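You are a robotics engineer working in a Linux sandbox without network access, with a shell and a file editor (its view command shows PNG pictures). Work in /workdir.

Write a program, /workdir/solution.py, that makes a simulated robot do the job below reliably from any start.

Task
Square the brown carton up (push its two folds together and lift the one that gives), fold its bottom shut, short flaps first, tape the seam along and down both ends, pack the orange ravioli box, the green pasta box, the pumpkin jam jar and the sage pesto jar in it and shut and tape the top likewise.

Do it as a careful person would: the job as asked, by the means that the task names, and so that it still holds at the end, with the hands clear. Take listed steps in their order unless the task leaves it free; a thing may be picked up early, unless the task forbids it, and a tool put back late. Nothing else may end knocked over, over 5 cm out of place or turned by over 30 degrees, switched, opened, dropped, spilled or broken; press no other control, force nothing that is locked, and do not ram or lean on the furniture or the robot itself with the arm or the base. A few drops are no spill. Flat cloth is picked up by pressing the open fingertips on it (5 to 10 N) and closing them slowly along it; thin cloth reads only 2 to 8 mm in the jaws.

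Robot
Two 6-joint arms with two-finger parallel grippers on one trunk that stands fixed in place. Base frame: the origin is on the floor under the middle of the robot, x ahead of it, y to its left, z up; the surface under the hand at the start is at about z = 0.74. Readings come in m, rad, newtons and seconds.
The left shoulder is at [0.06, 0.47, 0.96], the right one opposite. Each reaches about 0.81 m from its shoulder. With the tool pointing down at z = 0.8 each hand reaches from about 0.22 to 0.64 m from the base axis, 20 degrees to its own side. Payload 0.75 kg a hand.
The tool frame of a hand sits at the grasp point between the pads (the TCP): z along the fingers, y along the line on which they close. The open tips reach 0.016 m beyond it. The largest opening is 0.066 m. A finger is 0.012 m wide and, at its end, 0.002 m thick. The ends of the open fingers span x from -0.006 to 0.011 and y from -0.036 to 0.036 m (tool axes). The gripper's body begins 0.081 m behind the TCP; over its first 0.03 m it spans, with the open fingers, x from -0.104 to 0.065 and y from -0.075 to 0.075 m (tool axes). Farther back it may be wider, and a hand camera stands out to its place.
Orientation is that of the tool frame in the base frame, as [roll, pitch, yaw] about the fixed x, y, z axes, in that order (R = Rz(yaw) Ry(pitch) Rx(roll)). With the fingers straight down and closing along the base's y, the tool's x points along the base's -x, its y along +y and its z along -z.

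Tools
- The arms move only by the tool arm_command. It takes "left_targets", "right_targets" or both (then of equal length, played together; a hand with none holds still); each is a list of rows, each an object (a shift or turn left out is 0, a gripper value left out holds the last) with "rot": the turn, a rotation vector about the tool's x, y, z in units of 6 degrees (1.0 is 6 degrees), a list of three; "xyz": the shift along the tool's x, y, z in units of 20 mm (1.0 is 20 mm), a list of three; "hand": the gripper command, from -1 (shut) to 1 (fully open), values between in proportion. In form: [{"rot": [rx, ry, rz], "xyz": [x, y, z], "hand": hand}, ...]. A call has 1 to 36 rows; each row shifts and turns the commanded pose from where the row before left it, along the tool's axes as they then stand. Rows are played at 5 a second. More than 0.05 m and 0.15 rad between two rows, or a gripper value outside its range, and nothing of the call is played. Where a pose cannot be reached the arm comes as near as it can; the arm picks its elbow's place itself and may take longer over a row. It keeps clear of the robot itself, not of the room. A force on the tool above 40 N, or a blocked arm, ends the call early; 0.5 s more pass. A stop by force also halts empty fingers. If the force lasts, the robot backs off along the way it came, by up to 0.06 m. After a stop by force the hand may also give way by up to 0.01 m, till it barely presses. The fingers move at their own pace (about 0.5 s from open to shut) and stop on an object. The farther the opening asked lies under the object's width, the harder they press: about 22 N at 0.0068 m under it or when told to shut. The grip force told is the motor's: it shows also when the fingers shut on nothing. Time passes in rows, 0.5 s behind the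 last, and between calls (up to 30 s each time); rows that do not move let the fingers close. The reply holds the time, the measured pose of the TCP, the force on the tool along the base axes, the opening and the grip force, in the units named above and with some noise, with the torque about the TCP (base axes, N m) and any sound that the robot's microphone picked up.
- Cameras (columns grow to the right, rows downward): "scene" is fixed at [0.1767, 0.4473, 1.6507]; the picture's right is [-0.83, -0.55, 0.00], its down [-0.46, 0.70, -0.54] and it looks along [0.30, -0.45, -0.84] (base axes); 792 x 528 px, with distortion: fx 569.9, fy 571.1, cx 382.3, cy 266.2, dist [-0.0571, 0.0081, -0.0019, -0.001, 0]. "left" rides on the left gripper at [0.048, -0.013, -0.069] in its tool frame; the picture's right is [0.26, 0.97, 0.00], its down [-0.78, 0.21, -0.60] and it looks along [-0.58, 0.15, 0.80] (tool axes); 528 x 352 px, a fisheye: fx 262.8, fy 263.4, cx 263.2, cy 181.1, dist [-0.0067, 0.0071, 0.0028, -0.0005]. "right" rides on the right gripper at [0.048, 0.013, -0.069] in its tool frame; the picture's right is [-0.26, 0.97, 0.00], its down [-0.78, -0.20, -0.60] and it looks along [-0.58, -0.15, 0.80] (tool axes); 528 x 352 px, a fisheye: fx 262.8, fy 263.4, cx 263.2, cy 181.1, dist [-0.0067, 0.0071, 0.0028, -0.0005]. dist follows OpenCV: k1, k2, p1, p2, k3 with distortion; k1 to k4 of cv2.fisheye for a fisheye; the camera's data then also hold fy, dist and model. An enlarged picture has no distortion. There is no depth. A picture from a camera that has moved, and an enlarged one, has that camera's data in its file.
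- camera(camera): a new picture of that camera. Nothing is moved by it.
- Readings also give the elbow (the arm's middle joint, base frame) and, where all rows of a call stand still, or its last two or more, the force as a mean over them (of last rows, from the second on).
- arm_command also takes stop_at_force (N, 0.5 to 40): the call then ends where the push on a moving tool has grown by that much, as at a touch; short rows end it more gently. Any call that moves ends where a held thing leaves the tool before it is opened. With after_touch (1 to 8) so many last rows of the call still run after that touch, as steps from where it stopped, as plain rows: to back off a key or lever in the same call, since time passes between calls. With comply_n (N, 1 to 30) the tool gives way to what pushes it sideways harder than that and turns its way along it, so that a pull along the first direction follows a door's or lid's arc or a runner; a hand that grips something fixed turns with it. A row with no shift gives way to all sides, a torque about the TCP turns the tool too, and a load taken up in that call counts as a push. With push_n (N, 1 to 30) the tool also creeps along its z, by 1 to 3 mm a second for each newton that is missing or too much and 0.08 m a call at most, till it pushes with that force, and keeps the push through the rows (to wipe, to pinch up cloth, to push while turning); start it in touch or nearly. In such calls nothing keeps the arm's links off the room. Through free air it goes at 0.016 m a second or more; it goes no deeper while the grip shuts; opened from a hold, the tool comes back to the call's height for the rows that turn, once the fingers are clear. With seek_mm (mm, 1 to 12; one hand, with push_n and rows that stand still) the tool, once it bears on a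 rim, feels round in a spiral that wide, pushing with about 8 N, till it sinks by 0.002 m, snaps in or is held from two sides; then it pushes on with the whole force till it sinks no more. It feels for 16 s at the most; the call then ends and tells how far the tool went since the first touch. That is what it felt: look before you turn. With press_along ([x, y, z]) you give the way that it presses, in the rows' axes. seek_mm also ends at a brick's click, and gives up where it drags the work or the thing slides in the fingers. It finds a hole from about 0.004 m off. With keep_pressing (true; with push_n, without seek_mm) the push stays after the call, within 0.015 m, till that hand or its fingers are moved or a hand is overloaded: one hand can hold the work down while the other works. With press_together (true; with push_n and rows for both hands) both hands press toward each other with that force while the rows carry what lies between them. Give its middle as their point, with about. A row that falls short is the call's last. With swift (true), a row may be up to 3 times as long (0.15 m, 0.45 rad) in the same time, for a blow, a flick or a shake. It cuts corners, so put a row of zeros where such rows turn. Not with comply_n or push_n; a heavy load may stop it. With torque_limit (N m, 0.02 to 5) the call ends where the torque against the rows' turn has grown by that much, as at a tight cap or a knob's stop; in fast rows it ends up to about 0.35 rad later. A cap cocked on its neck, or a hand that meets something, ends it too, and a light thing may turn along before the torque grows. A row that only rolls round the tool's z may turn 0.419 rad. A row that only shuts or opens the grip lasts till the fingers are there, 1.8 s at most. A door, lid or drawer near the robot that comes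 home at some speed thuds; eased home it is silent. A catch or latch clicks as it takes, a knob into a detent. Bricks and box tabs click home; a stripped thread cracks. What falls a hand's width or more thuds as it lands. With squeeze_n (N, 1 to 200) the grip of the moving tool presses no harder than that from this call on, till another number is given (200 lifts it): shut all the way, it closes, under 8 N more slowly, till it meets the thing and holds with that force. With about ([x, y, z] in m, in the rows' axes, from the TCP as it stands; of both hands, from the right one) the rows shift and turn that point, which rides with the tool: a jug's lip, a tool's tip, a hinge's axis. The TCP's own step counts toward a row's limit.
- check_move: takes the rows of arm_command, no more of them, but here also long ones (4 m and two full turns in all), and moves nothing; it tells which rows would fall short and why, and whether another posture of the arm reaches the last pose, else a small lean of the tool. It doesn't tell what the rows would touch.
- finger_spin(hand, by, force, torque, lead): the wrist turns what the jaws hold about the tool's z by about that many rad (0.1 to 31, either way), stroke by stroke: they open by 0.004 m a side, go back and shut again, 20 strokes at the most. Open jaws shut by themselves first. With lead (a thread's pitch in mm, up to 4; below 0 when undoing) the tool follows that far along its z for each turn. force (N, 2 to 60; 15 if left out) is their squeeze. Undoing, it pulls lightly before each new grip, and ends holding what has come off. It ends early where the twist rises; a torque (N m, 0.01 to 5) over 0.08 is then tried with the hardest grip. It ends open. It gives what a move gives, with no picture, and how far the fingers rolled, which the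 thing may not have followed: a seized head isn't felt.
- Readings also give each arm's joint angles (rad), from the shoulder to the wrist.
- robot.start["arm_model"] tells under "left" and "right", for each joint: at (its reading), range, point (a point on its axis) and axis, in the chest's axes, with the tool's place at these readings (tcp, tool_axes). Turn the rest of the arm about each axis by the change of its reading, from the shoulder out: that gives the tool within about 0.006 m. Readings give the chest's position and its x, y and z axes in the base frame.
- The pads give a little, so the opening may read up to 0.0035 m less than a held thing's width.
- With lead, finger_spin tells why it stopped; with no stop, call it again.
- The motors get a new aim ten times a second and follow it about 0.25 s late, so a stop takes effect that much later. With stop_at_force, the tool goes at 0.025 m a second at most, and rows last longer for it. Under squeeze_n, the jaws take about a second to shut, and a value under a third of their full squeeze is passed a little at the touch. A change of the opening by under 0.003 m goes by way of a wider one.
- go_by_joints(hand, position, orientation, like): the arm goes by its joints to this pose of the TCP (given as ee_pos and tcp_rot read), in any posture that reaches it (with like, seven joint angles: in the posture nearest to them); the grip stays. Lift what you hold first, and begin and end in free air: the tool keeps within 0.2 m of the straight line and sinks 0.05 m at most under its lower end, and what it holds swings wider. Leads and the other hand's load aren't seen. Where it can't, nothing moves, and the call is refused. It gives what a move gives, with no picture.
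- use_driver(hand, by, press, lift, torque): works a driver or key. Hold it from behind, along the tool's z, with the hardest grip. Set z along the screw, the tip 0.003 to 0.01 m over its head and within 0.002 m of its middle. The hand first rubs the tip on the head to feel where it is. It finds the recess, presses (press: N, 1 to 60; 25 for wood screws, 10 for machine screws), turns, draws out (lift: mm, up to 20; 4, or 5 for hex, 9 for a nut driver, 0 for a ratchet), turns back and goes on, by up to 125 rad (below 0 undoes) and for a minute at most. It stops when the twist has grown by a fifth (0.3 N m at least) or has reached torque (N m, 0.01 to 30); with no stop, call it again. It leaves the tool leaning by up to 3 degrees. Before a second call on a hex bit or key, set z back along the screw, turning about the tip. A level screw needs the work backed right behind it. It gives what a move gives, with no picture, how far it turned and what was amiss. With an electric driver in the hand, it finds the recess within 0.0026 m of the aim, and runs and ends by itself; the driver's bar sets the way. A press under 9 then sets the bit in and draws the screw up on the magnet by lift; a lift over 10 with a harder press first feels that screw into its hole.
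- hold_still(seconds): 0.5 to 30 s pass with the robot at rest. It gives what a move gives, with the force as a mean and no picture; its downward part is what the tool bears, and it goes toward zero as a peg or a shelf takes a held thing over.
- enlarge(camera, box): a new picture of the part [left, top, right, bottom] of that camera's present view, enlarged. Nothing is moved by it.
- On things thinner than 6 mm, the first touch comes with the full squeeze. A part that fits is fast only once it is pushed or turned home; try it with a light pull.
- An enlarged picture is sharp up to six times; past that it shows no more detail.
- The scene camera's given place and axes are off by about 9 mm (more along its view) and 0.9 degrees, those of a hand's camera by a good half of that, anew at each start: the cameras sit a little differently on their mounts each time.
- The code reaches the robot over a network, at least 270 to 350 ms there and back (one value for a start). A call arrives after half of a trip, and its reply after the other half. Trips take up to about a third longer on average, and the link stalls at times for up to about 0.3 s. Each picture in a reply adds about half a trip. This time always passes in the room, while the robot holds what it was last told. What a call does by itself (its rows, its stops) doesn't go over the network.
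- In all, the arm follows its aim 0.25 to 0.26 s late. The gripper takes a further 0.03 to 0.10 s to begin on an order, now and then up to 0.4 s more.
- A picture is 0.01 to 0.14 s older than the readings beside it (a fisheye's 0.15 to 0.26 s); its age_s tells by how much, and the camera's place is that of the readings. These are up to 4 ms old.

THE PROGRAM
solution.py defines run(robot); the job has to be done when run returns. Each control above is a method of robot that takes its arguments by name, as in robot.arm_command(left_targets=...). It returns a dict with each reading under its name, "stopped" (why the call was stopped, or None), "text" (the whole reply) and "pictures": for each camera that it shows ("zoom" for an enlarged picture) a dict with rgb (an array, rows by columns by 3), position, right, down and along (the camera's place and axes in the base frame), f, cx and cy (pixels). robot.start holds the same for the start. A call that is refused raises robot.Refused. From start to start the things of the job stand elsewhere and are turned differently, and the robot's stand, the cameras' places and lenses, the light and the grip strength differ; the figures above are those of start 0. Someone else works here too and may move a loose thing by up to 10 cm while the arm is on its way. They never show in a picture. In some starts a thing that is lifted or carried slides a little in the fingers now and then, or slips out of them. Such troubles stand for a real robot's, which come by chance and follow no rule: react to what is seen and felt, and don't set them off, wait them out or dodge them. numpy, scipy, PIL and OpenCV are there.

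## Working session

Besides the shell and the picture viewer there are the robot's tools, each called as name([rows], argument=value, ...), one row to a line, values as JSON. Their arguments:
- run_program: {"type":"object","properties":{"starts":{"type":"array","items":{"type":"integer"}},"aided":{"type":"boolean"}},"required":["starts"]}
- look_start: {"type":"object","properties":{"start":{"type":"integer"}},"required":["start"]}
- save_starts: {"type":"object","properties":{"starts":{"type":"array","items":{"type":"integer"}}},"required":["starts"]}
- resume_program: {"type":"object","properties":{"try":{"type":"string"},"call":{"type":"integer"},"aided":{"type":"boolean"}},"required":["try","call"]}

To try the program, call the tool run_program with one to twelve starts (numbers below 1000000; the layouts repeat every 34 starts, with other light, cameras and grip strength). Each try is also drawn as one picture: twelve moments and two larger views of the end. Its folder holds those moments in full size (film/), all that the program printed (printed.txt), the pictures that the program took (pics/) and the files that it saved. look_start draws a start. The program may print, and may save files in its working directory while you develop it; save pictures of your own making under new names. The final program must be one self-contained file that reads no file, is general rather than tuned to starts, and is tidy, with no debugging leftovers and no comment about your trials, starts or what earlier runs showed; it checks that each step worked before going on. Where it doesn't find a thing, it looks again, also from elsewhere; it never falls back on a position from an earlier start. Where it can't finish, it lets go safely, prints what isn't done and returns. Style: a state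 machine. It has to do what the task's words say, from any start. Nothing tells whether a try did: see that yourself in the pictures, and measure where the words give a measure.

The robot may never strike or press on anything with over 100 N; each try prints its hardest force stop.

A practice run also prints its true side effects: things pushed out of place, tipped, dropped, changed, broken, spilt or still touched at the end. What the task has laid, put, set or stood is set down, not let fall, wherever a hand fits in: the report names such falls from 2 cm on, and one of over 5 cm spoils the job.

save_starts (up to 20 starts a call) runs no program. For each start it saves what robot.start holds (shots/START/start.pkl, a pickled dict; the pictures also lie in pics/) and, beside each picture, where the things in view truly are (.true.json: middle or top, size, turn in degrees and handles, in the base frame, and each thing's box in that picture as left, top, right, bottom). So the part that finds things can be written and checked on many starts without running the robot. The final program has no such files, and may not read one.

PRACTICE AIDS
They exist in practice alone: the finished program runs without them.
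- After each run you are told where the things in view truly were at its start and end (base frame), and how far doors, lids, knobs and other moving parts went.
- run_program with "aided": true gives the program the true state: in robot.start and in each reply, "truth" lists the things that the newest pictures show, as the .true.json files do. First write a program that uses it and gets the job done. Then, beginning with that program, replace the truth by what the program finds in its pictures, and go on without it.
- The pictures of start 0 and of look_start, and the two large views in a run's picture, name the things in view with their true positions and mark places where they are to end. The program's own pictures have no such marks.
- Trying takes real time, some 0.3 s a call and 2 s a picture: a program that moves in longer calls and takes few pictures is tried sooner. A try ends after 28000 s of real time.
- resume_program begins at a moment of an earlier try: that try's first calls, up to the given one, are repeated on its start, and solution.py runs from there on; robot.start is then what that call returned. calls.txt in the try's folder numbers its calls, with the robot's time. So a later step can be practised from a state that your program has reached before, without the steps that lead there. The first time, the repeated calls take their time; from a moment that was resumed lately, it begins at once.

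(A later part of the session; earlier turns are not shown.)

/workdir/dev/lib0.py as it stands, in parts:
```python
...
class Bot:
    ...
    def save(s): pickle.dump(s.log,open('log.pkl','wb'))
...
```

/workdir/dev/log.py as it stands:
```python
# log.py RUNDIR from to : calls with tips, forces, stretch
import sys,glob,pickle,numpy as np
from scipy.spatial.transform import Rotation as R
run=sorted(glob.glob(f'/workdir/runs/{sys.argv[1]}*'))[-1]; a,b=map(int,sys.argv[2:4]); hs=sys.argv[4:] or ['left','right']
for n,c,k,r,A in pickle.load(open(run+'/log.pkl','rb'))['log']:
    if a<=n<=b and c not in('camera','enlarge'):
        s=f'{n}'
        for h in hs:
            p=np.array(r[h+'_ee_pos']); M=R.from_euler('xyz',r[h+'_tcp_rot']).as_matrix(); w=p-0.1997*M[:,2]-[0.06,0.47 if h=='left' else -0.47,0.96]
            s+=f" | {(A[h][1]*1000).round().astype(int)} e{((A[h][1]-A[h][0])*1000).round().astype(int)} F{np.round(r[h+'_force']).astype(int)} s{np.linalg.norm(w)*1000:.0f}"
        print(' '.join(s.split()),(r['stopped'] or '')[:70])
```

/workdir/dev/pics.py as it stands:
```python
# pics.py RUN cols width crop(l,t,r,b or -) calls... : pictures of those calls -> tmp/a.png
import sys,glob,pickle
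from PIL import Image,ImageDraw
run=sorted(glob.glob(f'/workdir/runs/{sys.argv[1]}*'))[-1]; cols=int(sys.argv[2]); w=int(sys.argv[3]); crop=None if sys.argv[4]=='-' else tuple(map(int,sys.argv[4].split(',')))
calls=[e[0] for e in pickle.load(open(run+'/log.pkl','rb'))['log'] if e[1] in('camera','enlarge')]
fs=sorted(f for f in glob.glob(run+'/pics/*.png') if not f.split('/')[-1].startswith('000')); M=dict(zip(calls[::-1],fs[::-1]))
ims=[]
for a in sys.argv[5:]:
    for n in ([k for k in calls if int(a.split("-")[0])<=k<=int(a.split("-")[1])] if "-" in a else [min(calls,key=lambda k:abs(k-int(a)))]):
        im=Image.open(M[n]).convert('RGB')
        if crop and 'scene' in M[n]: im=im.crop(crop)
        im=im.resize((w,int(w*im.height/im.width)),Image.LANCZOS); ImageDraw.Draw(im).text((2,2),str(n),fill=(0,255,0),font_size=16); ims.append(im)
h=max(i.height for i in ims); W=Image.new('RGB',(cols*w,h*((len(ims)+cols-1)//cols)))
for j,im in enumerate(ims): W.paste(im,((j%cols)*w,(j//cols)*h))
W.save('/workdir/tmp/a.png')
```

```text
truly, parts that move: brown carton left bottom flap turns from 90 (shut) to 0 (open) degrees: 0 at the start, 0 to 45.9 on the way, 27.9 at the end; brown carton front bottom flap turns from 90 (shut) to 0 (open) degrees: 0 at the start, -2 to 0.6 on the way, -0.6 at the end; brown carton left wall turns from 90 (shut) to 0 (open) degrees: 2 at the start, 2 to 135 on the way, 103.9 at the end; brown carton back bottom flap turns from 90 (shut) to 0 (open) degrees: 0 at the start, -8.8 to 3.1 on the way, -5 at the end; brown carton left top flap turns from 90 (shut) to 0 (open) degrees: 0 at the start, 0 to 0.1 on the way, 0.1 at the end; brown carton back wall turns from 90 (shut) to 0 (open) degrees: 178 at the start, 45 to 178 on the way, 76.1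 at the end; brown carton front top flap turns from 90 (shut) to 0 (open) degrees: 0 at the start, -0.3 to 2 on the way, 1.5 at the end; brown carton right bottom flap turns from 90 (shut) to 0 (open) degrees: -0 at the start, -2.8 to 12.8 on the way, 6.1 at the end

start 14: the program ran to its end; ended at 377 s after 178 calls; force stops 1, the hardest at 51 N; side effects: pc carton back bottom is still touched; picture: runs/055_start14/film.png
truly, at the start (base frame, m): brown carton middle [0.369, -0.03, 0.742], turned -72.0 degrees; orange ravioli box middle [0.518, 0.282, 0.768], turned -83.0 degrees; brown carton inside top [0.327, -0.044, 0.818], turned -72.0 degrees; green pasta box middle [0.424, 0.271, 0.768], turned -83.0 degrees; pumpkin jam jar middle [0.314, 0.306, 0.772], turned -83.0 degrees; sage pesto jar middle [0.325, 0.211, 0.772], turned -83.0 degrees; gift board middle [0.414, 0.27, 0.744], turned -83.0 degrees; brown carton left wall middle [0.358, 0.004, 0.748], turned to 2.0 degrees (shut 90.0, open 0.0); brown carton left bottom flap middle [0.278, -0.023, 0.748], turned to 0.0 degrees (shut 90.0, open 0.0); brown carton front bottom flap middle [0.285, -0.058, 0.742], turned to 0.0 degrees (shut 90.0, open 0.0); brown carton left top flap middle [0.439, 0.031, 0.748], turned to 0.0 degrees (shut 90.0, open 0.0); brown carton front top flap middle [0.454, -0.002, 0.742], turned to 0.0 degrees (shut 90.0, open 0.0); brown carton back wall middle [0.417, -0.172, 0.751], turned to 178.0 degrees (shut 90.0, open 0.0); brown carton back bottom flap middle [0.332, -0.2, 0.751], turned to 0.0 degrees (shut 90.0, open 0.0); brown carton back top flap middle [0.501, -0.144, 0.751], turned to 0.0 degrees (shut 90.0, open 0.0); brown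 carton right bottom flap middle [0.347, -0.232, 0.744], turned to -0.0 degrees (shut 90.0, open 0.0)
truly, at the end (base frame, m): brown carton middle [0.379, -0.202, 0.867], turned -36.0 degrees; orange ravioli box middle [0.518, 0.282, 0.768], turned -83.0 degrees; green pasta box middle [0.424, 0.271, 0.768], turned -83.0 degrees; pumpkin jam jar middle [0.314, 0.306, 0.772], turned -83.0 degrees; sage pesto jar middle [0.325, 0.211, 0.772], turned -83.0 degrees; brown carton left bottom flap middle [0.363, -0.093, 0.913], turned to 90.0 degrees (shut 90.0, open 0.0); brown carton left wall middle [0.331, -0.073, 0.866], turned to 91.7 degrees (shut 90.0, open 0.0); brown carton back bottom flap middle [0.443, -0.105, 0.918], turned to 90.3 degrees (shut 90.0, open 0.0); brown carton front bottom flap middle [0.395, -0.178, 0.944], turned to 46.3 degrees (shut 90.0, open 0.0); brown carton back wall middle [0.465, -0.074, 0.867], turned to 88.3 degrees (shut 90.0, open 0.0); brown carton left top flap middle [0.332, -0.073, 0.781], turned to -0.2 degrees (shut 90.0, open 0.0); brown carton right bottom flap middle [0.481, -0.181, 0.915], turned to 90.0 degrees (shut 90.0, open 0.0); brown carton back top flap middle [0.463, -0.08, 0.779], turned to 8.9 degrees (shut 90.0, open 0.0); brown carton front top flap middle [0.378, -0.206, 0.779], turned to -5.7 degrees (shut 90.0, open 0.0); brown carton right wall middle [0.513, -0.203, 0.869], turned to 91.7 degrees (shut 90.0, open 0.0); brown carton right top flap middle [0.514, -0.204, 0.784], turned to 0.2 degrees (shut 90.0, open 0.0)
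truly, parts that move: brown carton left wall turns from 90 (shut) to 0 (open) degrees: 2 at the start, 2 to 134.3 on the way, 91.7 at the end; brown carton left bottom flap turns from 90 (shut) to 0 (open) degrees: 0 at the start, 0 to 137.7 on the way, 90 at the end; brown carton front bottom flap turns from 90 (shut) to 0 (open) degrees: 0 at the start, -2 to 79.8 on the way, 46.3 at the end; brown carton left top flap turns from 90 (shut) to 0 (open) degrees: 0 at the start, -0.3 to 0.1 on the way, -0.2 at the end; brown carton front top flap turns from 90 (shut) to 0 (open) degrees: 0 at the start, -5.9 to 1.4 on the way, -5.7 at the end; brown carton back wall turns from 90 (shut) to 0 (open) degrees: 178 at the start, 45.7 to 178 on the way, 88.3 at the end; brown carton back bottom flap turns from 90 (shut) to 0 (open) degrees: 0 at the start, -8.4 to 90.3 on the way, 90.3 at the end; brown carton back top flap turns from 90 (shut) to 0 (open) degrees: 0 at the start, 0 to 18.7 on the way, 8.9 at the end

start 19: the program ran to its end; ended at 89 s after 59 calls; force stops 1, the hardest at 40 N; side effects: none; picture: runs/055_start19/film.png
truly, at the start (base frame, m): orange ravioli box middle [0.523, 0.003, 0.768], turned -165.0 degrees; brown carton inside top [0.402, -0.194, 0.818], turned -115.0 degrees; green pasta box middle [0.499, 0.095, 0.768], turned -165.0 degrees; pumpkin jam jar middle [0.518, 0.209, 0.772], turned -165.0 degrees; sage pesto jar middle [0.425, 0.184, 0.772], turned -165.0 degrees; gift board middle [0.496, 0.105, 0.744], turned -165.0 degrees; brown carton left bottom flap middle [0.38, -0.146, 0.748], turned to 0.0 degrees (shut 90.0, open 0.0); brown carton front bottom flap middle [0.362, -0.176, 0.742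], turned to 0.0 degrees (shut 90.0, open 0.0); brown carton left wall middle [0.457, -0.181, 0.748], turned to 2.0 degrees (shut 90.0, open 0.0); brown carton back bottom flap middle [0.299, -0.312, 0.751], turned to 0.0 degrees (shut 90.0, open 0.0); brown carton right bottom flap middle [0.287, -0.345, 0.744], turned to -0.0 degrees (shut 90.0, open 0.0); brown carton back wall middle [0.379, -0.349, 0.751], turned to 178.0 degrees (shut 90.0, open 0.0); brown carton left top flap middle [0.534, -0.217, 0.748], turned to 0.0 degrees (shut 90.0, open 0.0); brown carton right wall middle [0.364, -0.381, 0.744], turned to 2.0 degrees (shut 90.0, open 0.0); brown carton front top flap middle [0.523, -0.251, 0.742], turned to 0.0 degrees (shut 90.0, open 0.0); brown carton back top flap middle [0.46, -0.387, 0.751], turned to 0.0 degrees (shut 90.0, open 0.0)
truly, at the end (base frame, m): brown carton middle [0.365, -0.199, 0.827], turned -82.0 degrees; orange ravioli box middle [0.523, 0.003, 0.768], turned -165.0 degrees; brown carton inside top [0.329, -0.264, 0.876], turned -82.0 degrees; green pasta box middle [0.499, 0.095, 0.768], turned -165.0 degrees; pumpkin jam jar middle [0.518, 0.209, 0.772], turned -165.0 degrees; sage pesto jar middle [0.425, 0.184, 0.772], turned -165.0 degrees; brown carton left bottom flap middle [0.282, -0.217, 0.916], turned to 0.0 degrees (shut 90.0, open 0.0); brown carton left wall middle [0.366, -0.206, 0.916], turned to 50.7 degrees (shut 90.0, open 0.0); brown carton front bottom flap middle [0.277, -0.211, 0.828], turned to 0.1 degrees (shut 90.0, open 0.0); brown carton left top flap middle [0.45, -0.195, 0.916], turned to 0.0 degrees (shut 90.0, open 0.0); brown carton back bottom flap middle [0.298, -0.363, 0.83], turned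 to 0.0 degrees (shut 90.0, open 0.0); brown carton back wall middle [0.386, -0.351, 0.83], turned to 129.3 degrees (shut 90.0, open 0.0); brown carton front top flap middle [0.453, -0.188, 0.828], turned to 0.2 degrees (shut 90.0, open 0.0); brown carton back top flap middle [0.474, -0.339, 0.83], turned to 0.0 degrees (shut 90.0, open 0.0); brown carton right bottom flap middle [0.301, -0.355, 0.742], turned to 0.7 degrees (shut 90.0, open 0.0); brown carton right wall middle [0.385, -0.344, 0.742], turned to 50.7 degrees (shut 90.0, open 0.0)
truly, parts that move: brown carton left bottom flap turns from 90 (shut) to 0 (open) degrees: 0 at the start, 0 to 0 on the way, 0 at the end; brown carton front bottom flap turns from 90 (shut) to 0 (open) degrees: 0 at the start, 0 to 0.1 on the way, 0.1 at the end; brown carton left wall turns from 90 (shut) to 0 (open) degrees: 2 at the start, 2 to 122.2 on the way, 50.7 at the end; brown carton back bottom flap turns from 90 (shut) to 0 (open) degrees: 0 at the start, 0 to 0 on the way, 0 at the end; brown carton right bottom flap turns from 90 (shut) to 0 (open) degrees: -0 at the start, -0 to 0.7 on the way, 0.7 at the end; brown carton back wall turns from 90 (shut) to 0 (open) degrees: 178 at the start, 57.8 to 178 on the way, 129.3 at the end; brown carton left top flap turns from 90 (shut) to 0 (open) degrees: 0 at the start, 0 to 0 on the way, 0 at the end; brown carton right wall turns from 90 (shut) to 0 (open) degrees: 2 at the start, 2 to 122.2 on the way, 50.7 at the end

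start 23: the program ran to its end; ended at 316 s after 136 calls; force stops 2, the hardest at 57 N; side effects: pc carton left bottom is still touched; pc carton right bottom is still touched; picture: runs/055_start23/film.png
truly, at the start (base frame, m): brown carton middle [0.331, -0.264, 0.742], turned -72.0 degrees; orange ravioli box middle [0.318, 0.152, 0.768], turned 77.0 degrees; brown carton inside top [0.289, -0.278, 0.818], turned -72.0 degrees; green pasta box middle [0.411, 0.131, 0.768], turned 77.0 degrees; pumpkin jam jar middle [0.502, 0.06, 0.772], turned 77.0 degrees; sage pesto jar middle [0.524, 0.154, 0.772], turned 77.0 degrees; gift board middle [0.42, 0.129, 0.744], turned 77.0 degrees; brown carton back top flap middle [0.463, -0.378, 0.751], turned to 0.0 degrees (shut 90.0, open 0.0); brown carton back wall middle [0.379, -0.406, 0.751], turned to 178.0 degrees (shut 90.0, open 0.0); brown carton front top flap middle [0.415, -0.235, 0.742], turned to 0.0 degrees (shut 90.0, open 0.0); brown carton left top flap middle [0.401, -0.203, 0.748], turned to 0.0 degrees (shut 90.0, open 0.0); brown carton left wall middle [0.32, -0.23, 0.748], turned to 2.0 degrees (shut 90.0, open 0.0); brown carton back bottom flap middle [0.295, -0.434, 0.751], turned to 0.0 degrees (shut 90.0, open 0.0); brown carton front bottom flap middle [0.247, -0.292, 0.742], turned to 0.0 degrees (shut 90.0, open 0.0); brown carton left bottom flap middle [0.24, -0.257, 0.748], turned to 0.0 degrees (shut 90.0, open 0.0); carton leaflet middle [0.701, -0.276, 0.873], turned -108.0 degrees
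truly, at the end (base frame, m): brown carton middle [0.432, -0.256, 0.866], turned 9.0 degrees; orange ravioli box middle [0.318, 0.152, 0.768], turned 77.0 degrees; brown carton inside top [0.42, -0.18, 0.911], turned 9.0 degrees; green pasta box middle [0.411, 0.131, 0.768], turned 77.0 degrees; pumpkin jam jar middle [0.502, 0.06, 0.772], turned 77.0 degrees; sage pesto jar middle [0.524, 0.154, 0.772], turned 77.0 degrees; brown carton left bottom flap middle [0.349, -0.194, 0.933], turned to 59.3 degrees (shut 90.0, open 0.0); brown carton right bottom flap middle [0.503, -0.164, 0.929], turned to 65.6 degrees (shut 90.0, open 0.0); brown carton left wall middle [0.317, -0.196, 0.866], turned to 84.4 degrees (shut 90.0, open 0.0); brown carton right wall middle [0.538, -0.162, 0.866], turned to 84.4 degrees (shut 90.0, open 0.0); brown carton front bottom flap middle [0.432, -0.259, 0.955], turned to -5.2 degrees (shut 90.0, open 0.0); brown carton back bottom flap middle [0.422, -0.098, 0.955], turned to -7.2 degrees (shut 90.0, open 0.0); brown carton back wall middle [0.423, -0.103, 0.866], turned to 95.6 degrees (shut 90.0, open 0.0); brown carton left top flap middle [0.317, -0.196, 0.782], turned to 0.0 degrees (shut 90.0, open 0.0); brown carton right top flap middle [0.538, -0.162, 0.781], turned to -0.7 degrees (shut 90.0, open 0.0); brown carton front top flap middle [0.432, -0.256, 0.778], turned to 0.4 degrees (shut 90.0, open 0.0)
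truly, parts that move: brown carton back top flap turns from 90 (shut) to 0 (open) degrees: 0 at the start, -0.6 to 3.2 on the way, 0.2 at the end; brown carton back wall turns from 90 (shut) to 0 (open) degrees: 178 at the start, 45 to 178 on the way, 95.6 at the end; brown carton front top flap turns from 90 (shut) to 0 (open) degrees: 0 at the start, -0.5 to 2 on the way, 0.4 at the end; brown carton left top flap turns from 90 (shut) to 0 (open) degrees: 0 at the start, 0 to 0 on the way, 0 at the end; brown carton left wall turns from 90 (shut) to 0 (open) degrees: 2 at the start, 2 to 135 on the way, 84.4 at the end; brown carton back bottom flap turns from 90 (shut) to 0 (open) degrees: 0 at the start, -8.9 to 0.1 on the way, -7.2 at the end; brown carton front bottom flap turns from 90 (shut) to 0 (open) degrees: 0 at the start, -10.1 to 2 on the way, -5.2 at the end; brown carton left bottom flap turns from 90 (shut) to 0 (open) degrees: 0 at the start, 0 to 67.1 on the way, 59.3 at the end

start 24: the program ran to its end; ended at 1146 s after 681 calls; force stops 5, the hardest at 60 N; side effects: pc carton right top is still touched; picture: runs/055_start24/film.png
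truly, at the start (base frame, m): brown carton middle [0.453, -0.134, 0.742], turned -60.0 degrees; orange ravioli box middle [0.436, 0.112, 0.768], turned 100.0 degrees; brown carton inside top [0.414, -0.156, 0.818], turned -60.0 degrees; green pasta box middle [0.529, 0.128, 0.768], turned 100.0 degrees; pumpkin jam jar middle [0.641, 0.099, 0.772], turned 100.0 degrees; sage pesto jar middle [0.624, 0.194, 0.772], turned 100.0 degrees; gift board middle [0.539, 0.13, 0.744], turned 100.0 degrees; brown carton left bottom flap middle [0.362, -0.146, 0.748], turned to 0.0 degrees (shut 90.0, open 0.0); brown carton front bottom flap middle [0.376, -0.178, 0.742], turned to 0.0 degrees (shut 90.0, open 0.0); brown carton left wall middle [0.436, -0.104, 0.748], turned to 2.0 degrees (shut 90.0, open 0.0); brown carton left top flap middle [0.509, -0.062, 0.748], turned to 0.0 degrees (shut 90.0, open 0.0); brown carton front top flap middle [0.53, -0.09, 0.742], turned to 0.0 degrees (shut 90.0, open 0.0); brown carton back bottom flap middle [0.45, -0.308, 0.751], turned to 0.0 degrees (shut 90.0, open 0.0); brown carton back wall middle [0.527, -0.264, 0.751], turned to 178.0 degrees (shut 90.0, open 0.0); brown carton right bottom flap middle [0.471, -0.337, 0.744], turned to -0.0 degrees (shut 90.0, open 0.0); brown carton right wall middle [0.545, -0.295, 0.744], turned to 2.0 degrees (shut 90.0, open 0.0)
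truly, at the end (base frame, m): brown carton middle [0.45, -0.107, 0.792], turned -47.0 degrees; orange ravioli box middle [0.341, -0.112, 0.767], turned -140.0 degrees; brown carton inside top [0.393, -0.159, 0.748], turned -47.0 degrees; green pasta box middle [0.435, -0.216, 0.767], turned -138.0 degrees; pumpkin jam jar middle [0.437, -0.133, 0.767], turned 55.0 degrees; sage pesto jar middle [0.382, -0.155, 0.769], turned 24.0 degrees; brown carton left top flap middle [0.32, -0.08, 0.877], turned to 1.5 degrees (shut 90.0, open 0.0); brown carton right top flap middle [0.47, -0.242, 0.877], turned to 2.0 degrees (shut 90.0, open 0.0); brown carton left wall middle [0.319, -0.079, 0.792], turned to 88.3 degrees (shut 90.0, open 0.0); brown carton right wall middle [0.471, -0.243, 0.792], turned to 88.3 degrees (shut 90.0, open 0.0); brown carton back top flap middle [0.348, -0.207, 0.879], turned to 17.8 degrees (shut 90.0, open 0.0); brown carton left bottom flap middle [0.346, -0.106, 0.745], turned to 89.7 degrees (shut 90.0, open 0.0); brown carton front top flap middle [0.466, -0.092, 0.874], turned to -36.0 degrees (shut 90.0, open 0.0); brown carton right bottom flap middle [0.444, -0.216, 0.745], turned to 89.7 degrees (shut 90.0, open 0.0); brown carton back wall middle [0.34, -0.215, 0.792], turned to 91.7 degrees (shut 90.0, open 0.0); brown carton front bottom flap middle [0.422, -0.133, 0.742], turned to 90.0 degrees (shut 90.0, open 0.0)
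truly, parts that move: brown carton left bottom flap turns from 90 (shut) to 0 (open) degrees: 0 at the start, 0 to 141.8 on the way, 89.7 at the end; brown carton front bottom flap turns from 90 (shut) to 0 (open) degrees: 0 at the start, -2.2 to 90.3 on the way, 90 at the end; brown carton left wall turns from 90 (shut) to 0 (open) degrees: 2 at the start, 2 to 133.1 on the way, 88.3 at the end; brown carton left top flap turns from 90 (shut) to 0 (open) degrees: 0 at the start, -1 to 3.1 on the way, 1.5 at the end; brown carton front top flap turns from 90 (shut) to 0 (open) degrees: 0 at the start, -53.4 to 3.9 on the way, -36 at the end; brown carton back bottom flap turns from 90 (shut) to 0 (open) degrees: 0 at the start, -8.1 to 90.3 on the way, 90 at the end; brown carton back wall turns from 90 (shut) to 0 (open) degrees: 178 at the start, 46.9 to 178 on the way, 91.7 at the end; brown carton right bottom flap turns from 90 (shut) to 0 (open) degrees: -0 at the start, -0 to 132.9 on the way, 89.7 at the end

start 27: the program crashed; ended at 635 s after 356 calls; force stops 1, the hardest at 47 N; side effects: pc gun is still touched; picture: runs/055_start27/film.png
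truly, at the start (base frame, m): brown carton middle [0.404, -0.111, 0.742], turned -95.0 degrees; orange ravioli box middle [0.455, 0.133, 0.768], turned 97.0 degrees; brown carton inside top [0.36, -0.107, 0.818], turned -95.0 degrees; green pasta box middle [0.55, 0.144, 0.768], turned 97.0 degrees; pumpkin jam jar middle [0.66, 0.11, 0.772], turned 97.0 degrees; sage pesto jar middle [0.648, 0.205, 0.772], turned 97.0 degrees; brown carton left bottom flap middle [0.323, -0.068, 0.748], turned to 0.0 degrees (shut 90.0, open 0.0); brown carton front bottom flap middle [0.316, -0.103, 0.742], turned to 0.0 degrees (shut 90.0, open 0.0); gift board middle [0.56, 0.146, 0.744], turned 97.0 degrees; brown carton left wall middle [0.407, -0.076, 0.748], turned to 2.0 degrees (shut 90.0, open 0.0); brown carton back bottom flap middle [0.302, -0.252, 0.751], turned to 0.0 degrees (shut 90.0, open 0.0); brown carton back wall middle [0.39, -0.261, 0.751], turned to 178.0 degrees (shut 90.0, open 0.0); brown carton right bottom flap middle [0.302, -0.288, 0.744], turned to -0.0 degrees (shut 90.0, open 0.0); brown carton left top flap middle [0.492, -0.084, 0.748], turned to 0.0 degrees (shut 90.0, open 0.0); brown carton front top flap middle [0.493, -0.119, 0.742], turned to 0.0 degrees (shut 90.0, open 0.0); brown carton right wall middle [0.387, -0.296, 0.744], turned to 2.0 degrees (shut 90.0, open 0.0)
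truly, at the end (base frame, m): brown carton middle [0.343, -0.198, 0.866], turned -39.0 degrees; orange ravioli box middle [0.457, 0.14, 0.768], turned 97.0 degrees; brown carton inside top [0.391, -0.139, 0.911], turned -39.0 degrees; green pasta box middle [0.55, 0.147, 0.768], turned 96.0 degrees; pumpkin jam jar middle [0.66, 0.111, 0.772], turned 96.0 degrees; sage pesto jar middle [0.649, 0.206, 0.772], turned 96.0 degrees; red tape gun middle [0.254, -0.039, 1.175], turned -35.0 degrees; brown carton left bottom flap middle [0.335, -0.093, 0.913], turned to 90.0 degrees (shut 90.0, open 0.0); brown carton left wall middle [0.306, -0.069, 0.866], turned to 89.1 degrees (shut 90.0, open 0.0); brown carton front bottom flap middle [0.367, -0.169, 0.917], turned to 90.1 degrees (shut 90.0, open 0.0); brown carton back bottom flap middle [0.418, -0.111, 0.917], turned to 90.3 degrees (shut 90.0, open 0.0); brown carton right bottom flap middle [0.449, -0.186, 0.913], turned to 90.0 degrees (shut 90.0, open 0.0); brown carton back wall middle [0.442, -0.081, 0.866], turned to 90.9 degrees (shut 90.0, open 0.0); brown carton left top flap middle [0.306, -0.069, 0.782], turned to 0.0 degrees (shut 90.0, open 0.0)
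truly, parts that move: brown carton left bottom flap turns from 90 (shut) to 0 (open) degrees: 0 at the start, 0 to 134.1 on the way, 90 at the end; brown carton front bottom flap turns from 90 (shut) to 0 (open) degrees: 0 at the start, -2 to 90.3 on the way, 90.1 at the end; brown carton left wall turns from 90 (shut) to 0 (open) degrees: 2 at the start, 2 to 133.5 on the way, 89.1 at the end; brown carton back bottom flap turns from 90 (shut) to 0 (open) degrees: 0 at the start, -8.6 to 90.3 on the way, 90.3 at the end; brown carton back wall turns from 90 (shut) to 0 (open) degrees: 178 at the start, 46.5 to 178 on the way, 90.9 at the end; brown carton right bottom flap turns from 90 (shut) to 0 (open) degrees: -0 at the start, -0 to 133.1 on the way, 90 at the end; brown carton left top flap turns from 90 (shut) to 0 (open) degrees: 0 at the start, 0 to 0 on the way, 0 at the end; brown carton front top flap turns from 90 (shut) to 0 (open) degrees: 0 at the start, -1.4 to 2.5 on the way, 0.4 at the end
Traceback (most recent call last):
  File "solution.py", line 1443, in run
    SNAP.append((COUNT[0],job.state,memory(job))); was=job.state; job.step(); SHOWGOODS[0]=0
                                                                  ~~~~~~~~^^
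  File "solution.py", line 740, in step
    self.state = getattr(self, self.state)()
                 ~~~~~~~~~~~~~~~~~~~~~~~~~^^
  File "solution.py", line 1116, in return_gun
    rig.swing((None, right.solve(grip.moved(0.33 * Z), ROLLED_OVER)))
    ~~~~~~~~~^^^^^^^^^^^^^^^^^^^^^^^^^^^^^^^^^^^^^^^^^^^^^^^^^^^^^^^^
  File "solution.py", line 434, in swing
    self.flip_wrist(arm, q)
    ~~~~~~~~~~~~~~~^^^^^^^^
  File "solution.py", line 443, in flip_wrist
    self.call("go_by_joints", hand=arm.name, position=tcp.tolist(), like=np.insert(q, 2, 0).tolist(),
    ~~~~~~~~~^^^^^^^^^^^^^^^^^^^^^^^^^^^^^^^^^^^^^^^^^^^^^^^^^^^^^^^^^^^^^^^^^^^^^^^^^^^^^^^^^^^^^^^^
  File "solution.py", line 1388, in call
    r=_call(self,control,**k); COUNT[0]+=1
  File "solution.py", line 339, in call
    reply = getattr(self.robot, control)(**arguments)
Refused: it found no way there; nothing moved

start 3: the program ran to its end; ended at 380 s after 174 calls; force stops 2, the hardest at 40 N; side effects: pc carton right is still touched; pc carton left is still touched; pc carton right bottom is still touched; pc carton left bottom is still touched; picture: runs/055_start3/film.png
truly, at the start (base frame, m): brown carton middle [0.4, -0.055, 0.742], turned -106.0 degrees; orange ravioli box middle [0.375, 0.212, 0.768], turned 131.0 degrees; brown carton inside top [0.357, -0.043, 0.818], turned -106.0 degrees; green pasta box middle [0.446, 0.275, 0.768], turned 131.0 degrees; pumpkin jam jar middle [0.557, 0.307, 0.772], turned 131.0 degrees; sage pesto jar middle [0.494, 0.38, 0.772], turned 131.0 degrees; brown carton left bottom flap middle [0.328, 0.002, 0.748], turned to 0.0 degrees (shut 90.0, open 0.0); brown carton left wall middle [0.41, -0.021, 0.748], turned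 to 2.0 degrees (shut 90.0, open 0.0); brown carton front bottom flap middle [0.315, -0.03, 0.742], turned to 0.0 degrees (shut 90.0, open 0.0); brown carton left top flap middle [0.492, -0.044, 0.748], turned to 0.0 degrees (shut 90.0, open 0.0); brown carton back bottom flap middle [0.274, -0.175, 0.751], turned to 0.0 degrees (shut 90.0, open 0.0); brown carton back wall middle [0.359, -0.199, 0.751], turned to 178.0 degrees (shut 90.0, open 0.0); brown carton front top flap middle [0.486, -0.079, 0.742], turned to 0.0 degrees (shut 90.0, open 0.0); gift board middle [0.454, 0.281, 0.744], turned 131.0 degrees; brown carton back top flap middle [0.445, -0.223, 0.751], turned to 0.0 degrees (shut 90.0, open 0.0)
truly, at the end (base frame, m): brown carton middle [0.271, -0.094, 0.872], turned -26.0 degrees; orange ravioli box middle [0.374, 0.214, 0.768], turned 131.0 degrees; brown carton inside top [0.3, -0.024, 0.919], turned -26.0 degrees; green pasta box middle [0.446, 0.276, 0.768], turned 131.0 degrees; pumpkin jam jar middle [0.557, 0.308, 0.772], turned 131.0 degrees; sage pesto jar middle [0.495, 0.381, 0.772], turned 131.0 degrees; brown carton right bottom flap middle [0.39, -0.07, 0.969], turned to 1.6 degrees (shut 90.0, open 0.0); brown carton left bottom flap middle [0.226, 0.014, 0.928], turned to 67.8 degrees (shut 90.0, open 0.0); brown carton front bottom flap middle [0.262, -0.093, 0.96], turned to -1.4 degrees (shut 90.0, open 0.0); brown carton right wall middle [0.4, -0.071, 0.884], turned to 94.2 degrees (shut 90.0, open 0.0); brown carton back bottom flap middle [0.321, 0.053, 0.964], turned to -4.7 degrees (shut 90.0, open 0.0); brown carton left wall middle [0.2, 0.027, 0.864], turned to 94.2 degrees (shut 90.0, open 0.0); brown carton back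 wall middle [0.328, 0.049, 0.876], turned to 85.8 degrees (shut 90.0, open 0.0); brown carton right top flap middle [0.408, -0.073, 0.8], turned to -0.0 degrees (shut 90.0, open 0.0); brown carton front top flap middle [0.279, -0.095, 0.783], turned to -0.2 degrees (shut 90.0, open 0.0); brown carton left top flap middle [0.208, 0.026, 0.779], turned to 0.2 degrees (shut 90.0, open 0.0)
truly, parts that move: brown carton left bottom flap turns from 90 (shut) to 0 (open) degrees: 0 at the start, 0 to 93.5 on the way, 67.8 at the end; brown carton left wall turns from 90 (shut) to 0 (open) degrees: 2 at the start, 2 to 135 on the way, 94.2 at the end; brown carton front bottom flap turns from 90 (shut) to 0 (open) degrees: 0 at the start, -2 to 0.6 on the way, -1.4 at the end; brown carton left top flap turns from 90 (shut) to 0 (open) degrees: 0 at the start, -0.5 to 0.2 on the way, 0.2 at the end; brown carton back bottom flap turns from 90 (shut) to 0 (open) degrees: 0 at the start, -8.5 to 5.3 on the way, -4.7 at the end; brown carton back wall turns from 90 (shut) to 0 (open) degrees: 178 at the start, 45 to 178 on the way, 85.8 at the end; brown carton front top flap turns from 90 (shut) to 0 (open) degrees: 0 at the start, -1.5 to 1.3 on the way, -0.2 at the end; brown carton back top flap turns from 90 (shut) to 0 (open) degrees: 0 at the start, 0 to 5.2 on the way, 1 at the end

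start 11: the program ran to its end; ended at 1485 s after 903 calls; force stops 1, the hardest at 58 N; side effects: none; picture: runs/055_start11/film.png
truly, at the start (base frame, m): brown carton middle [0.425, -0.16, 0.742], turned -90.0 degrees; orange ravioli box middle [0.43, 0.151, 0.768], turned 95.0 degrees; brown carton inside top [0.38, -0.16, 0.818], turned -90.0 degrees; green pasta box middle [0.525, 0.159, 0.768], turned 95.0 degrees; pumpkin jam jar middle [0.634, 0.121, 0.772], turned 95.0 degrees; sage pesto jar middle [0.625, 0.216, 0.772], turned 95.0 degrees; brown carton left bottom flap middle [0.34, -0.125, 0.748], turned to 0.0 degrees (shut 90.0, open 0.0); gift board middle [0.535, 0.16, 0.744], turned 95.0 degrees; brown carton front bottom flap middle [0.336, -0.16, 0.742], turned to 0.0 degrees (shut 90.0, open 0.0); brown carton left wall middle [0.425, -0.125, 0.748], turned to 2.0 degrees (shut 90.0, open 0.0); brown carton back bottom flap middle [0.336, -0.31, 0.751], turned to 0.0 degrees (shut 90.0, open 0.0); brown carton left top flap middle [0.51, -0.125, 0.748], turned to 0.0 degrees (shut 90.0, open 0.0); brown carton back wall middle [0.425, -0.31, 0.751], turned to 178.0 degrees (shut 90.0, open 0.0); brown carton front top flap middle [0.514, -0.16, 0.742], turned to 0.0 degrees (shut 90.0, open 0.0); brown carton right bottom flap middle [0.34, -0.345, 0.744], turned to -0.0 degrees (shut 90.0, open 0.0); brown carton back top flap middle [0.514, -0.31, 0.751], turned to 0.0 degrees (shut 90.0, open 0.0)
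truly, at the end (base frame, m): brown carton middle [0.427, -0.086, 0.792], turned -39.0 degrees; brown carton left top flap middle [0.322, -0.1, 0.839], turned to 90.0 degrees (shut 90.0, open 0.0); brown carton back top flap middle [0.355, -0.177, 0.843], turned to 89.8 degrees (shut 90.0, open 0.0); brown carton front top flap middle [0.403, -0.116, 0.843], turned to 90.3 degrees (shut 90.0, open 0.0); brown carton left wall middle [0.292, -0.076, 0.792], turned to 89.4 degrees (shut 90.0, open 0.0); brown carton back wall middle [0.331, -0.207, 0.792], turned to 90.6 degrees (shut 90.0, open 0.0); brown carton right top flap middle [0.436, -0.193, 0.839], turned to 90.0 degrees (shut 90.0, open 0.0)
truly, parts that move: brown carton left bottom flap turns from 90 (shut) to 0 (open) degrees: 0 at the start, 0 to 132.3 on the way, 89.7 at the end; brown carton front bottom flap turns from 90 (shut) to 0 (open) degrees: 0 at the start, -2 to 90.3 on the way, 90 at the end; brown carton left wall turns from 90 (shut) to 0 (open) degrees: 2 at the start, 2 to 135 on the way, 89.4 at the end; brown carton back bottom flap turns from 90 (shut) to 0 (open) degrees: 0 at the start, -7 to 90.3 on the way, 90 at the end; brown carton left top flap turns from 90 (shut) to 0 (open) degrees: 0 at the start, -1.5 to 132.1 on the way, 90 at the end; brown carton back wall turns from 90 (shut) to 0 (open) degrees: 178 at the start, 45 to 178 on the way, 90.6 at the end; brown carton front top flap turns from 90 (shut) to 0 (open) degrees: 0 at the start, -100.8 to 90.6 on the way, 90.3 at the end; brown carton right bottom flap turns from 90 (shut) to 0 (open) degrees: -0 at the start, -0 to 132 on the way, 89.7 at the end
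```

```bash
cd /workdir; grep -H "planted\|given\|deep\|span" runs/055*/out.txt | tr -s ' ' | sed 's/runs.055_start//; s/.out.txt:/ /; s/\[ /[/g; s/\. / /g; s/\.\]/]/g; s/ e \[.*//' | grep -v span | awk '{printf "%s\n",substr($0,1,90)}' | sed 's/\[[-0-9 ]*\] \[[-0-9 ]*\] lw/lw/' | awk '{k=$1; $1="";$2=""; if(k!=p){printf "\n%s:",k; p=k}; sub(/\|.*\] /,"| "); printf " %s;",$0}'; echo; for s in 9 3 23; do ./o 055_start$s "stand_up done" 22 120 | head -24; done
```

```text
   planted 4 372 lw=2 | 7 t0;   given 24 99 lw=43 | 7 t0;   deep 167 lw=135 | 10 t62;
11:   planted 4 376 lw=2 | 11 t0;   given 20 98 lw=41 | 9 t1;   deep 164 lw=135 | 12 t60;
14:   planted 2 377 lw=2 | 17 t0;   given 22 104 lw=40 | 16 t2;   deep 164 lw=134 | 15 t62;
19:   planted 4 377 lw=2 | 2 t0;   given 13 99 lw=30 | 2 t3;
23:   planted 5 382 lw=2 | 18 t0;   given 14 98 lw=33 | 18 t3;   deep 169 lw=135 | 20 t63;
24:   planted 4 369 lw=2 | 17 t1;   given 22 99 lw=42 | 19 t0;   deep 170 lw=133 | 21 t60;
27:   planted 4 376 lw=2 | -6 t0;   given -1 98 lw=2 | -5 t15;   given 34 99 lw=2 | -3 t0;   given 40 99 lw=2 | -3 t0;   planted 4 375 lw=4 | 2 t0;   given 17 99 lw=40 | 2 t1;   deep 166 lw=134 | 3 t64;
3:   planted 5 380 lw=2 | -2 t0;   given 18 98 lw=35 | -2 t2;   deep 174 lw=135 | 3 t56;
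5:   planted 3 376 lw=2 | 2 t0;   given 16 102 lw=36 | 1 t3;   deep 168 lw=135 | 2 t61;
9:   planted 5 382 lw=2 | -14 t0;   given 20 100 lw=40 | -14 t1;   deep 175 lw=135 | -15 t57;
--- runs/055_start9
== stand_up done [79] 219s bbf=3 btf=3 lw=79 | [385 -160 875] 12 t92
 carton [384 -164 866] 13 off [-1 -4] -2 79 [0 1 0 0]
[88] pinched 3 lw=80 | [386 -162 867] 11 t90
[91] pushed lw=105 | [394 -194 867] 11 t89
[93] left off lw=104 | [394 -192 868] 11 t89
== true_up done [94] 241s lw=104 | [394 -192 868] 11 t89
 carton [398 -192 866] 12 off [12 -14] -1 100 [0 0 0 0]
== true_up done [99] 245s lw=100 | [398 -192 866] 12 t90
 carton [398 -192 866] 12 off [0 0] 0 100 [0 0 0 0]
[107] pinched 2 lw=91 | [405 -204 867] 10 t90
[110] down | [398 -134 866] 46 t90
 carton [398 -134 866] 46 off [13 -5] -2 90 [0 0 0 0]
== line_up done [116] 268s | [398 -134 866] 46 t90
[121] squared lbf=29 lw=87 | [361 -97 866] 47 t90
[125] bent btf=2 lbf=45 lw=88 rbf=-3 | [349 -87 866] 45 t90
== fold_short_flaps done [127] 297s btf=2 lbf=45 lw=88 rbf=-3 | [349 -87 866] 45 t90
 carton [354 -93 866] 47 off [-45 42] 1 87 [0 0 29 -1]
== fold_long_flaps done [132] 302s lbf=29 lw=87 | [354 -93 866] 47 t90
[139] squared lbf=29 lw=86 rbf=2 | [319 -61 866] 50 t90
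[143] bent btf=3 lbf=35 lw=87 rbf=5 | [312 -58 867] 47 t89
== fold_short_flaps done [145] 334s btf=3 lbf=35 lw=87 rbf=5 | [312 -58 867] 47 t89
 carton [320 -53 866] 50 off [-33 40] 3 85 [-1 0 25 0]
--- runs/055_start3
== stand_up done [92] 240s bbf=5 btf=5 lw=74 | [390 -159 876] 15 t93
 carton [386 -165 866] 18 off [1 -5] 3 74 [0 1 0 0]
[102] pinched 3 lw=74 | [386 -165 867] 17 t90
[105] pushed lw=103 | [398 -200 868] 18 t89
[107] left off lw=99 | [396 -196 869] 18 t88
== true_up done [108] 264s lw=99 | [396 -196 869] 18 t88
 carton [398 -194 866] 19 off [9 -9] 1 97 [0 -1 0 0]
== true_up done [113] 269s lw=97 | [398 -194 866] 19 t90
 carton [398 -194 866] 19 off [0 0] 0 97 [0 -1 0 0]
[121] pinched 2 lw=96 | [401 -193 867] 19 t90
[124] down lw=91 | [390 -131 868] 49 t91
 carton [389 -133 866] 49 off [4 -3] 1 91 [-1 -1 0 0]
== line_up done [130] 292s lw=91 | [389 -133 866] 49 t90
[137] squared lbf=27 | [351 -101 866] 49 t90
[141] bent lbf=51 lw=91 | [330 -84 866] 50 t90
== fold_short_flaps done [143] 323s lbf=51 lw=91 | [330 -84 866] 50 t90
 carton [342 -96 866] 51 off [-46 38] 2 90 [-1 -1 28 1]
== fold_long_flaps done [148] 329s lbf=28 | [342 -96 866] 51 t90
[153] squared lbf=54 rbf=2 | [308 -68 866] 52 t90
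[157] bent lbf=93 lw=92 rbf=3 | [306 -56 866] 54 t90
== fold_short_flaps done [159] 358s lbf=93 lw=92 rbf=3 | [306 -56 866] 54 t90
 carton [314 -56 866] 54 off [-29 40] 3 89 [-1 1 55 1]
--- runs/055_start23
== stand_up done [73] 214s bbf=-3 fbf=-5 lw=82 | [376 -145 872] 12 t90
 carton [374 -144 866] 12 off [-11 16] -3 82 [-5 -1 0 0]
[83] pinched 2 bbf=-2 fbf=-5 lw=83 | [372 -142 867] 9 t90
[86] pushed bbf=-2 fbf=-5 lw=106 | [380 -171 867] 10 t90
[88] left off bbf=-2 fbf=-5 lw=91 | [374 -152 867] 9 t90
== true_up done [89] 237s bbf=-2 fbf=-5 lw=91 | [374 -152 867] 9 t90
 carton [374 -152 866] 9 off [-1 2] -3 91 [-5 -1 0 0]
== true_up done [94] 242s fbf=-5 lw=91 | [374 -152 866] 9 t90
 carton [374 -152 866] 9 off [0 0] 0 91 [-5 -1 0 0]
[102] pinched 2 lw=91 | [375 -154 867] 7 t90
[105] down fbf=2 lw=81 | [392 -141 869] 44 t90
 carton [392 -140 866] 44 off [7 -10] -4 81 [-3 -1 0 0]
== line_up done [111] 264s fbf=-3 lw=81 | [392 -140 866] 44 t90
[116] squared fbf=-3 lbf=3 lw=36 rbf=3 | [385 -150 866] 88 t90
[120] bent btf=3 fbf=-3 lbf=5 lw=38 | [389 -149 866] -268 t90
== fold_short_flaps done [122] 293s btf=3 fbf=-3 lbf=5 lw=38 | [389 -149 866] -268 t90
 carton [434 -178 866] -261 off [42 -38] -305 61 [-2 0 1 1]
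== fold_long_flaps done [127] 298s fbf=-2 lw=61 | [434 -178 866] -261 t90
[132] squared bbf=-6 fbf=-9 lbf=44 lw=77 rbf=36 | [418 -180 866] -261 t90
 ! 135 [] row 2 (right hand):  57 N (the reading
[136] jam bbf=-7 fbf=-5 lbf=60 lw=84 rbf=66 | [428 -179 866] -261 t90
TROUBLE short flaps jam
```

```bash
cd /workdir && python3 dev/log.py 055_start9 117 125 | cut -c1-100; python3 dev/log.py 055_start3 133 141| cut -c1-100; ./o 055_start19 "given" 8 150;  python3 dev/log.py 055_start19 44 54| cut -c1-100; python3 - <<'E'
import subprocess
from PIL import Image
ims=[]
for run,calls in (('055_start9',['116','121','125']),('055_start3',['130','137','141'])):
    subprocess.run(['python3','dev/pics.py',run,'3','420','150,40,650,400']+calls); ims.append(Image.open('tmp/a.png').copy())
W=Image.new('RGB',(ims[0].width,sum(i.height for i in ims))); y=0
for i in ims: W.paste(i,(0,y)); y+=i.height
W.save('tmp/a.png')
E
```

```text
117 | [ 300 -38 1031] e[1 1 1] F[ 1 -3 5] s523 | [ 502 -236 1031] e[ 5 -6 1] F[-17 -5 -6] s579 
118 | [299 -39 959] e[-1 0 3] F[ 1 -2 5] s491 | [ 497 -229 956] e[-1 1 -1] F[0 0 3] s572 
119 | [327 -68 951] e[-3 1 -3] F[-10 18 -1] s526 | [ 475 -209 950] e[ 8 -9 -4] F[21 0 2] s555 
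120 | [352 -86 930] e[ 4 0 -2] F[-7 14 0] s543 | [ 445 -177 931] e[-4 6 -1] F[14 6 0] s538 
122 | [353 -89 915] e[ 2 -1 1] F[-7 15 -2] s551 | [ 444 -178 912] e[-2 2 -2] F[15 6 -1] s530 
123 | [348 -87 901] e[-1 -1 4] F[-8 15 0] s561 | [ 448 -182 897] e[0 1 1] F[14 6 0] s523 
124 | [347 -81 889] e[ 6 -1 8] F[-2 6 5] s570 | [ 457 -186 892] e[ 1 3 11] F[10 5 4] s517 
133 | [286 -42 952] e[ 1 -1 -4] F[ 1 -1 0] s493 | [ 494 -224 953] e[ 2 1 -4] F[0 0 2] s574 
134 | [285 -41 951] e[-1 1 -6] F[ 1 -1 -1] s493 | [ 492 -224 953] e[ 0 0 -3] F[-8 -3 -2] s575 
135 | [314 -71 964] e[-4 0 10] F[-9 14 -2] s527 | [ 467 -203 955] e[ 7 -8 1] F[22 2 3] s557 
136 | [340 -88 935] e[ 4 -1 4] F[-6 12 -1] s543 | [ 438 -174 932] e[-3 5 1] F[14 5 1] s537 
138 | [341 -89 920] e[1 0 6] F[-6 12 2] s547 | [ 436 -173 912] e[-3 3 -2] F[14 6 0] s529 
139 | [338 -89 900] e[ 1 -1 4] F[-5 13 1] s561 | [ 441 -178 896] e[0 0 0] F[15 8 -1] s522 
140 | [332 -81 886] e[2 0 4] F[-5 11 3] s567 | [ 448 -184 887] e[0 1 6] F[13 6 3] s516 
--- runs/055_start19
[49] given 13 99 [-3 9 -0] [0 -6 -7] lw=30 | [346 -260 793] 2 t3
 ! 53 [] row 5 (right hand):  40 N (the reading
TROUBLE carton height
45 | [346 -78 741] e[2 2 0] F[-2 14 8] s548 | [ 346 -455 748] e[-5 3 1] F[ 3 -16 -7] s294 
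46 | [346 -78 741] e[2 2 0] F[-1 16 8] s548 | [ 346 -455 749] e[-5 3 2] F[ 3 -23 -7] s294 
48 | [342 -84 742] e[-2 -4 1] F[-3 9 0] s548 | [ 344 -433 843] e[-6 9 0] F[ 0 -6 -7] s306 
50 | [343 -84 742] e[ 1 0 -1] F[-9 21 2] s551 | [ 350 -435 826] e[ 2 -5 3] F[ 1 -9 8] s299 
51 | [ 348 -104 850] e[ 6 3 -2] F[ 6 -4 0] s539 | [ 358 -385 866] e[ 11 -13 14] F[ -4 -17 16] s312 
52 | [ 346 -133 891] e[ 3 2 -3] F[-2 6 -4] s543 | [ 360 -359 877] e[13 -9 18] F[ -1 -12 17] s318 
53 | [ 343 -157 918] e[ 0 15 -11] F[ 6 -8 4] s552 | [ 360 -346 880] e[ 13 -18 17] F[ 1 -4 1] s317 st
54 | [ 336 -128 925] e[-6 -1 -4] F[ 9 -14 -1] s529 | [ 356 -374 879] e[ -4 1 -11] F[ 4 2 -6] s316 
```

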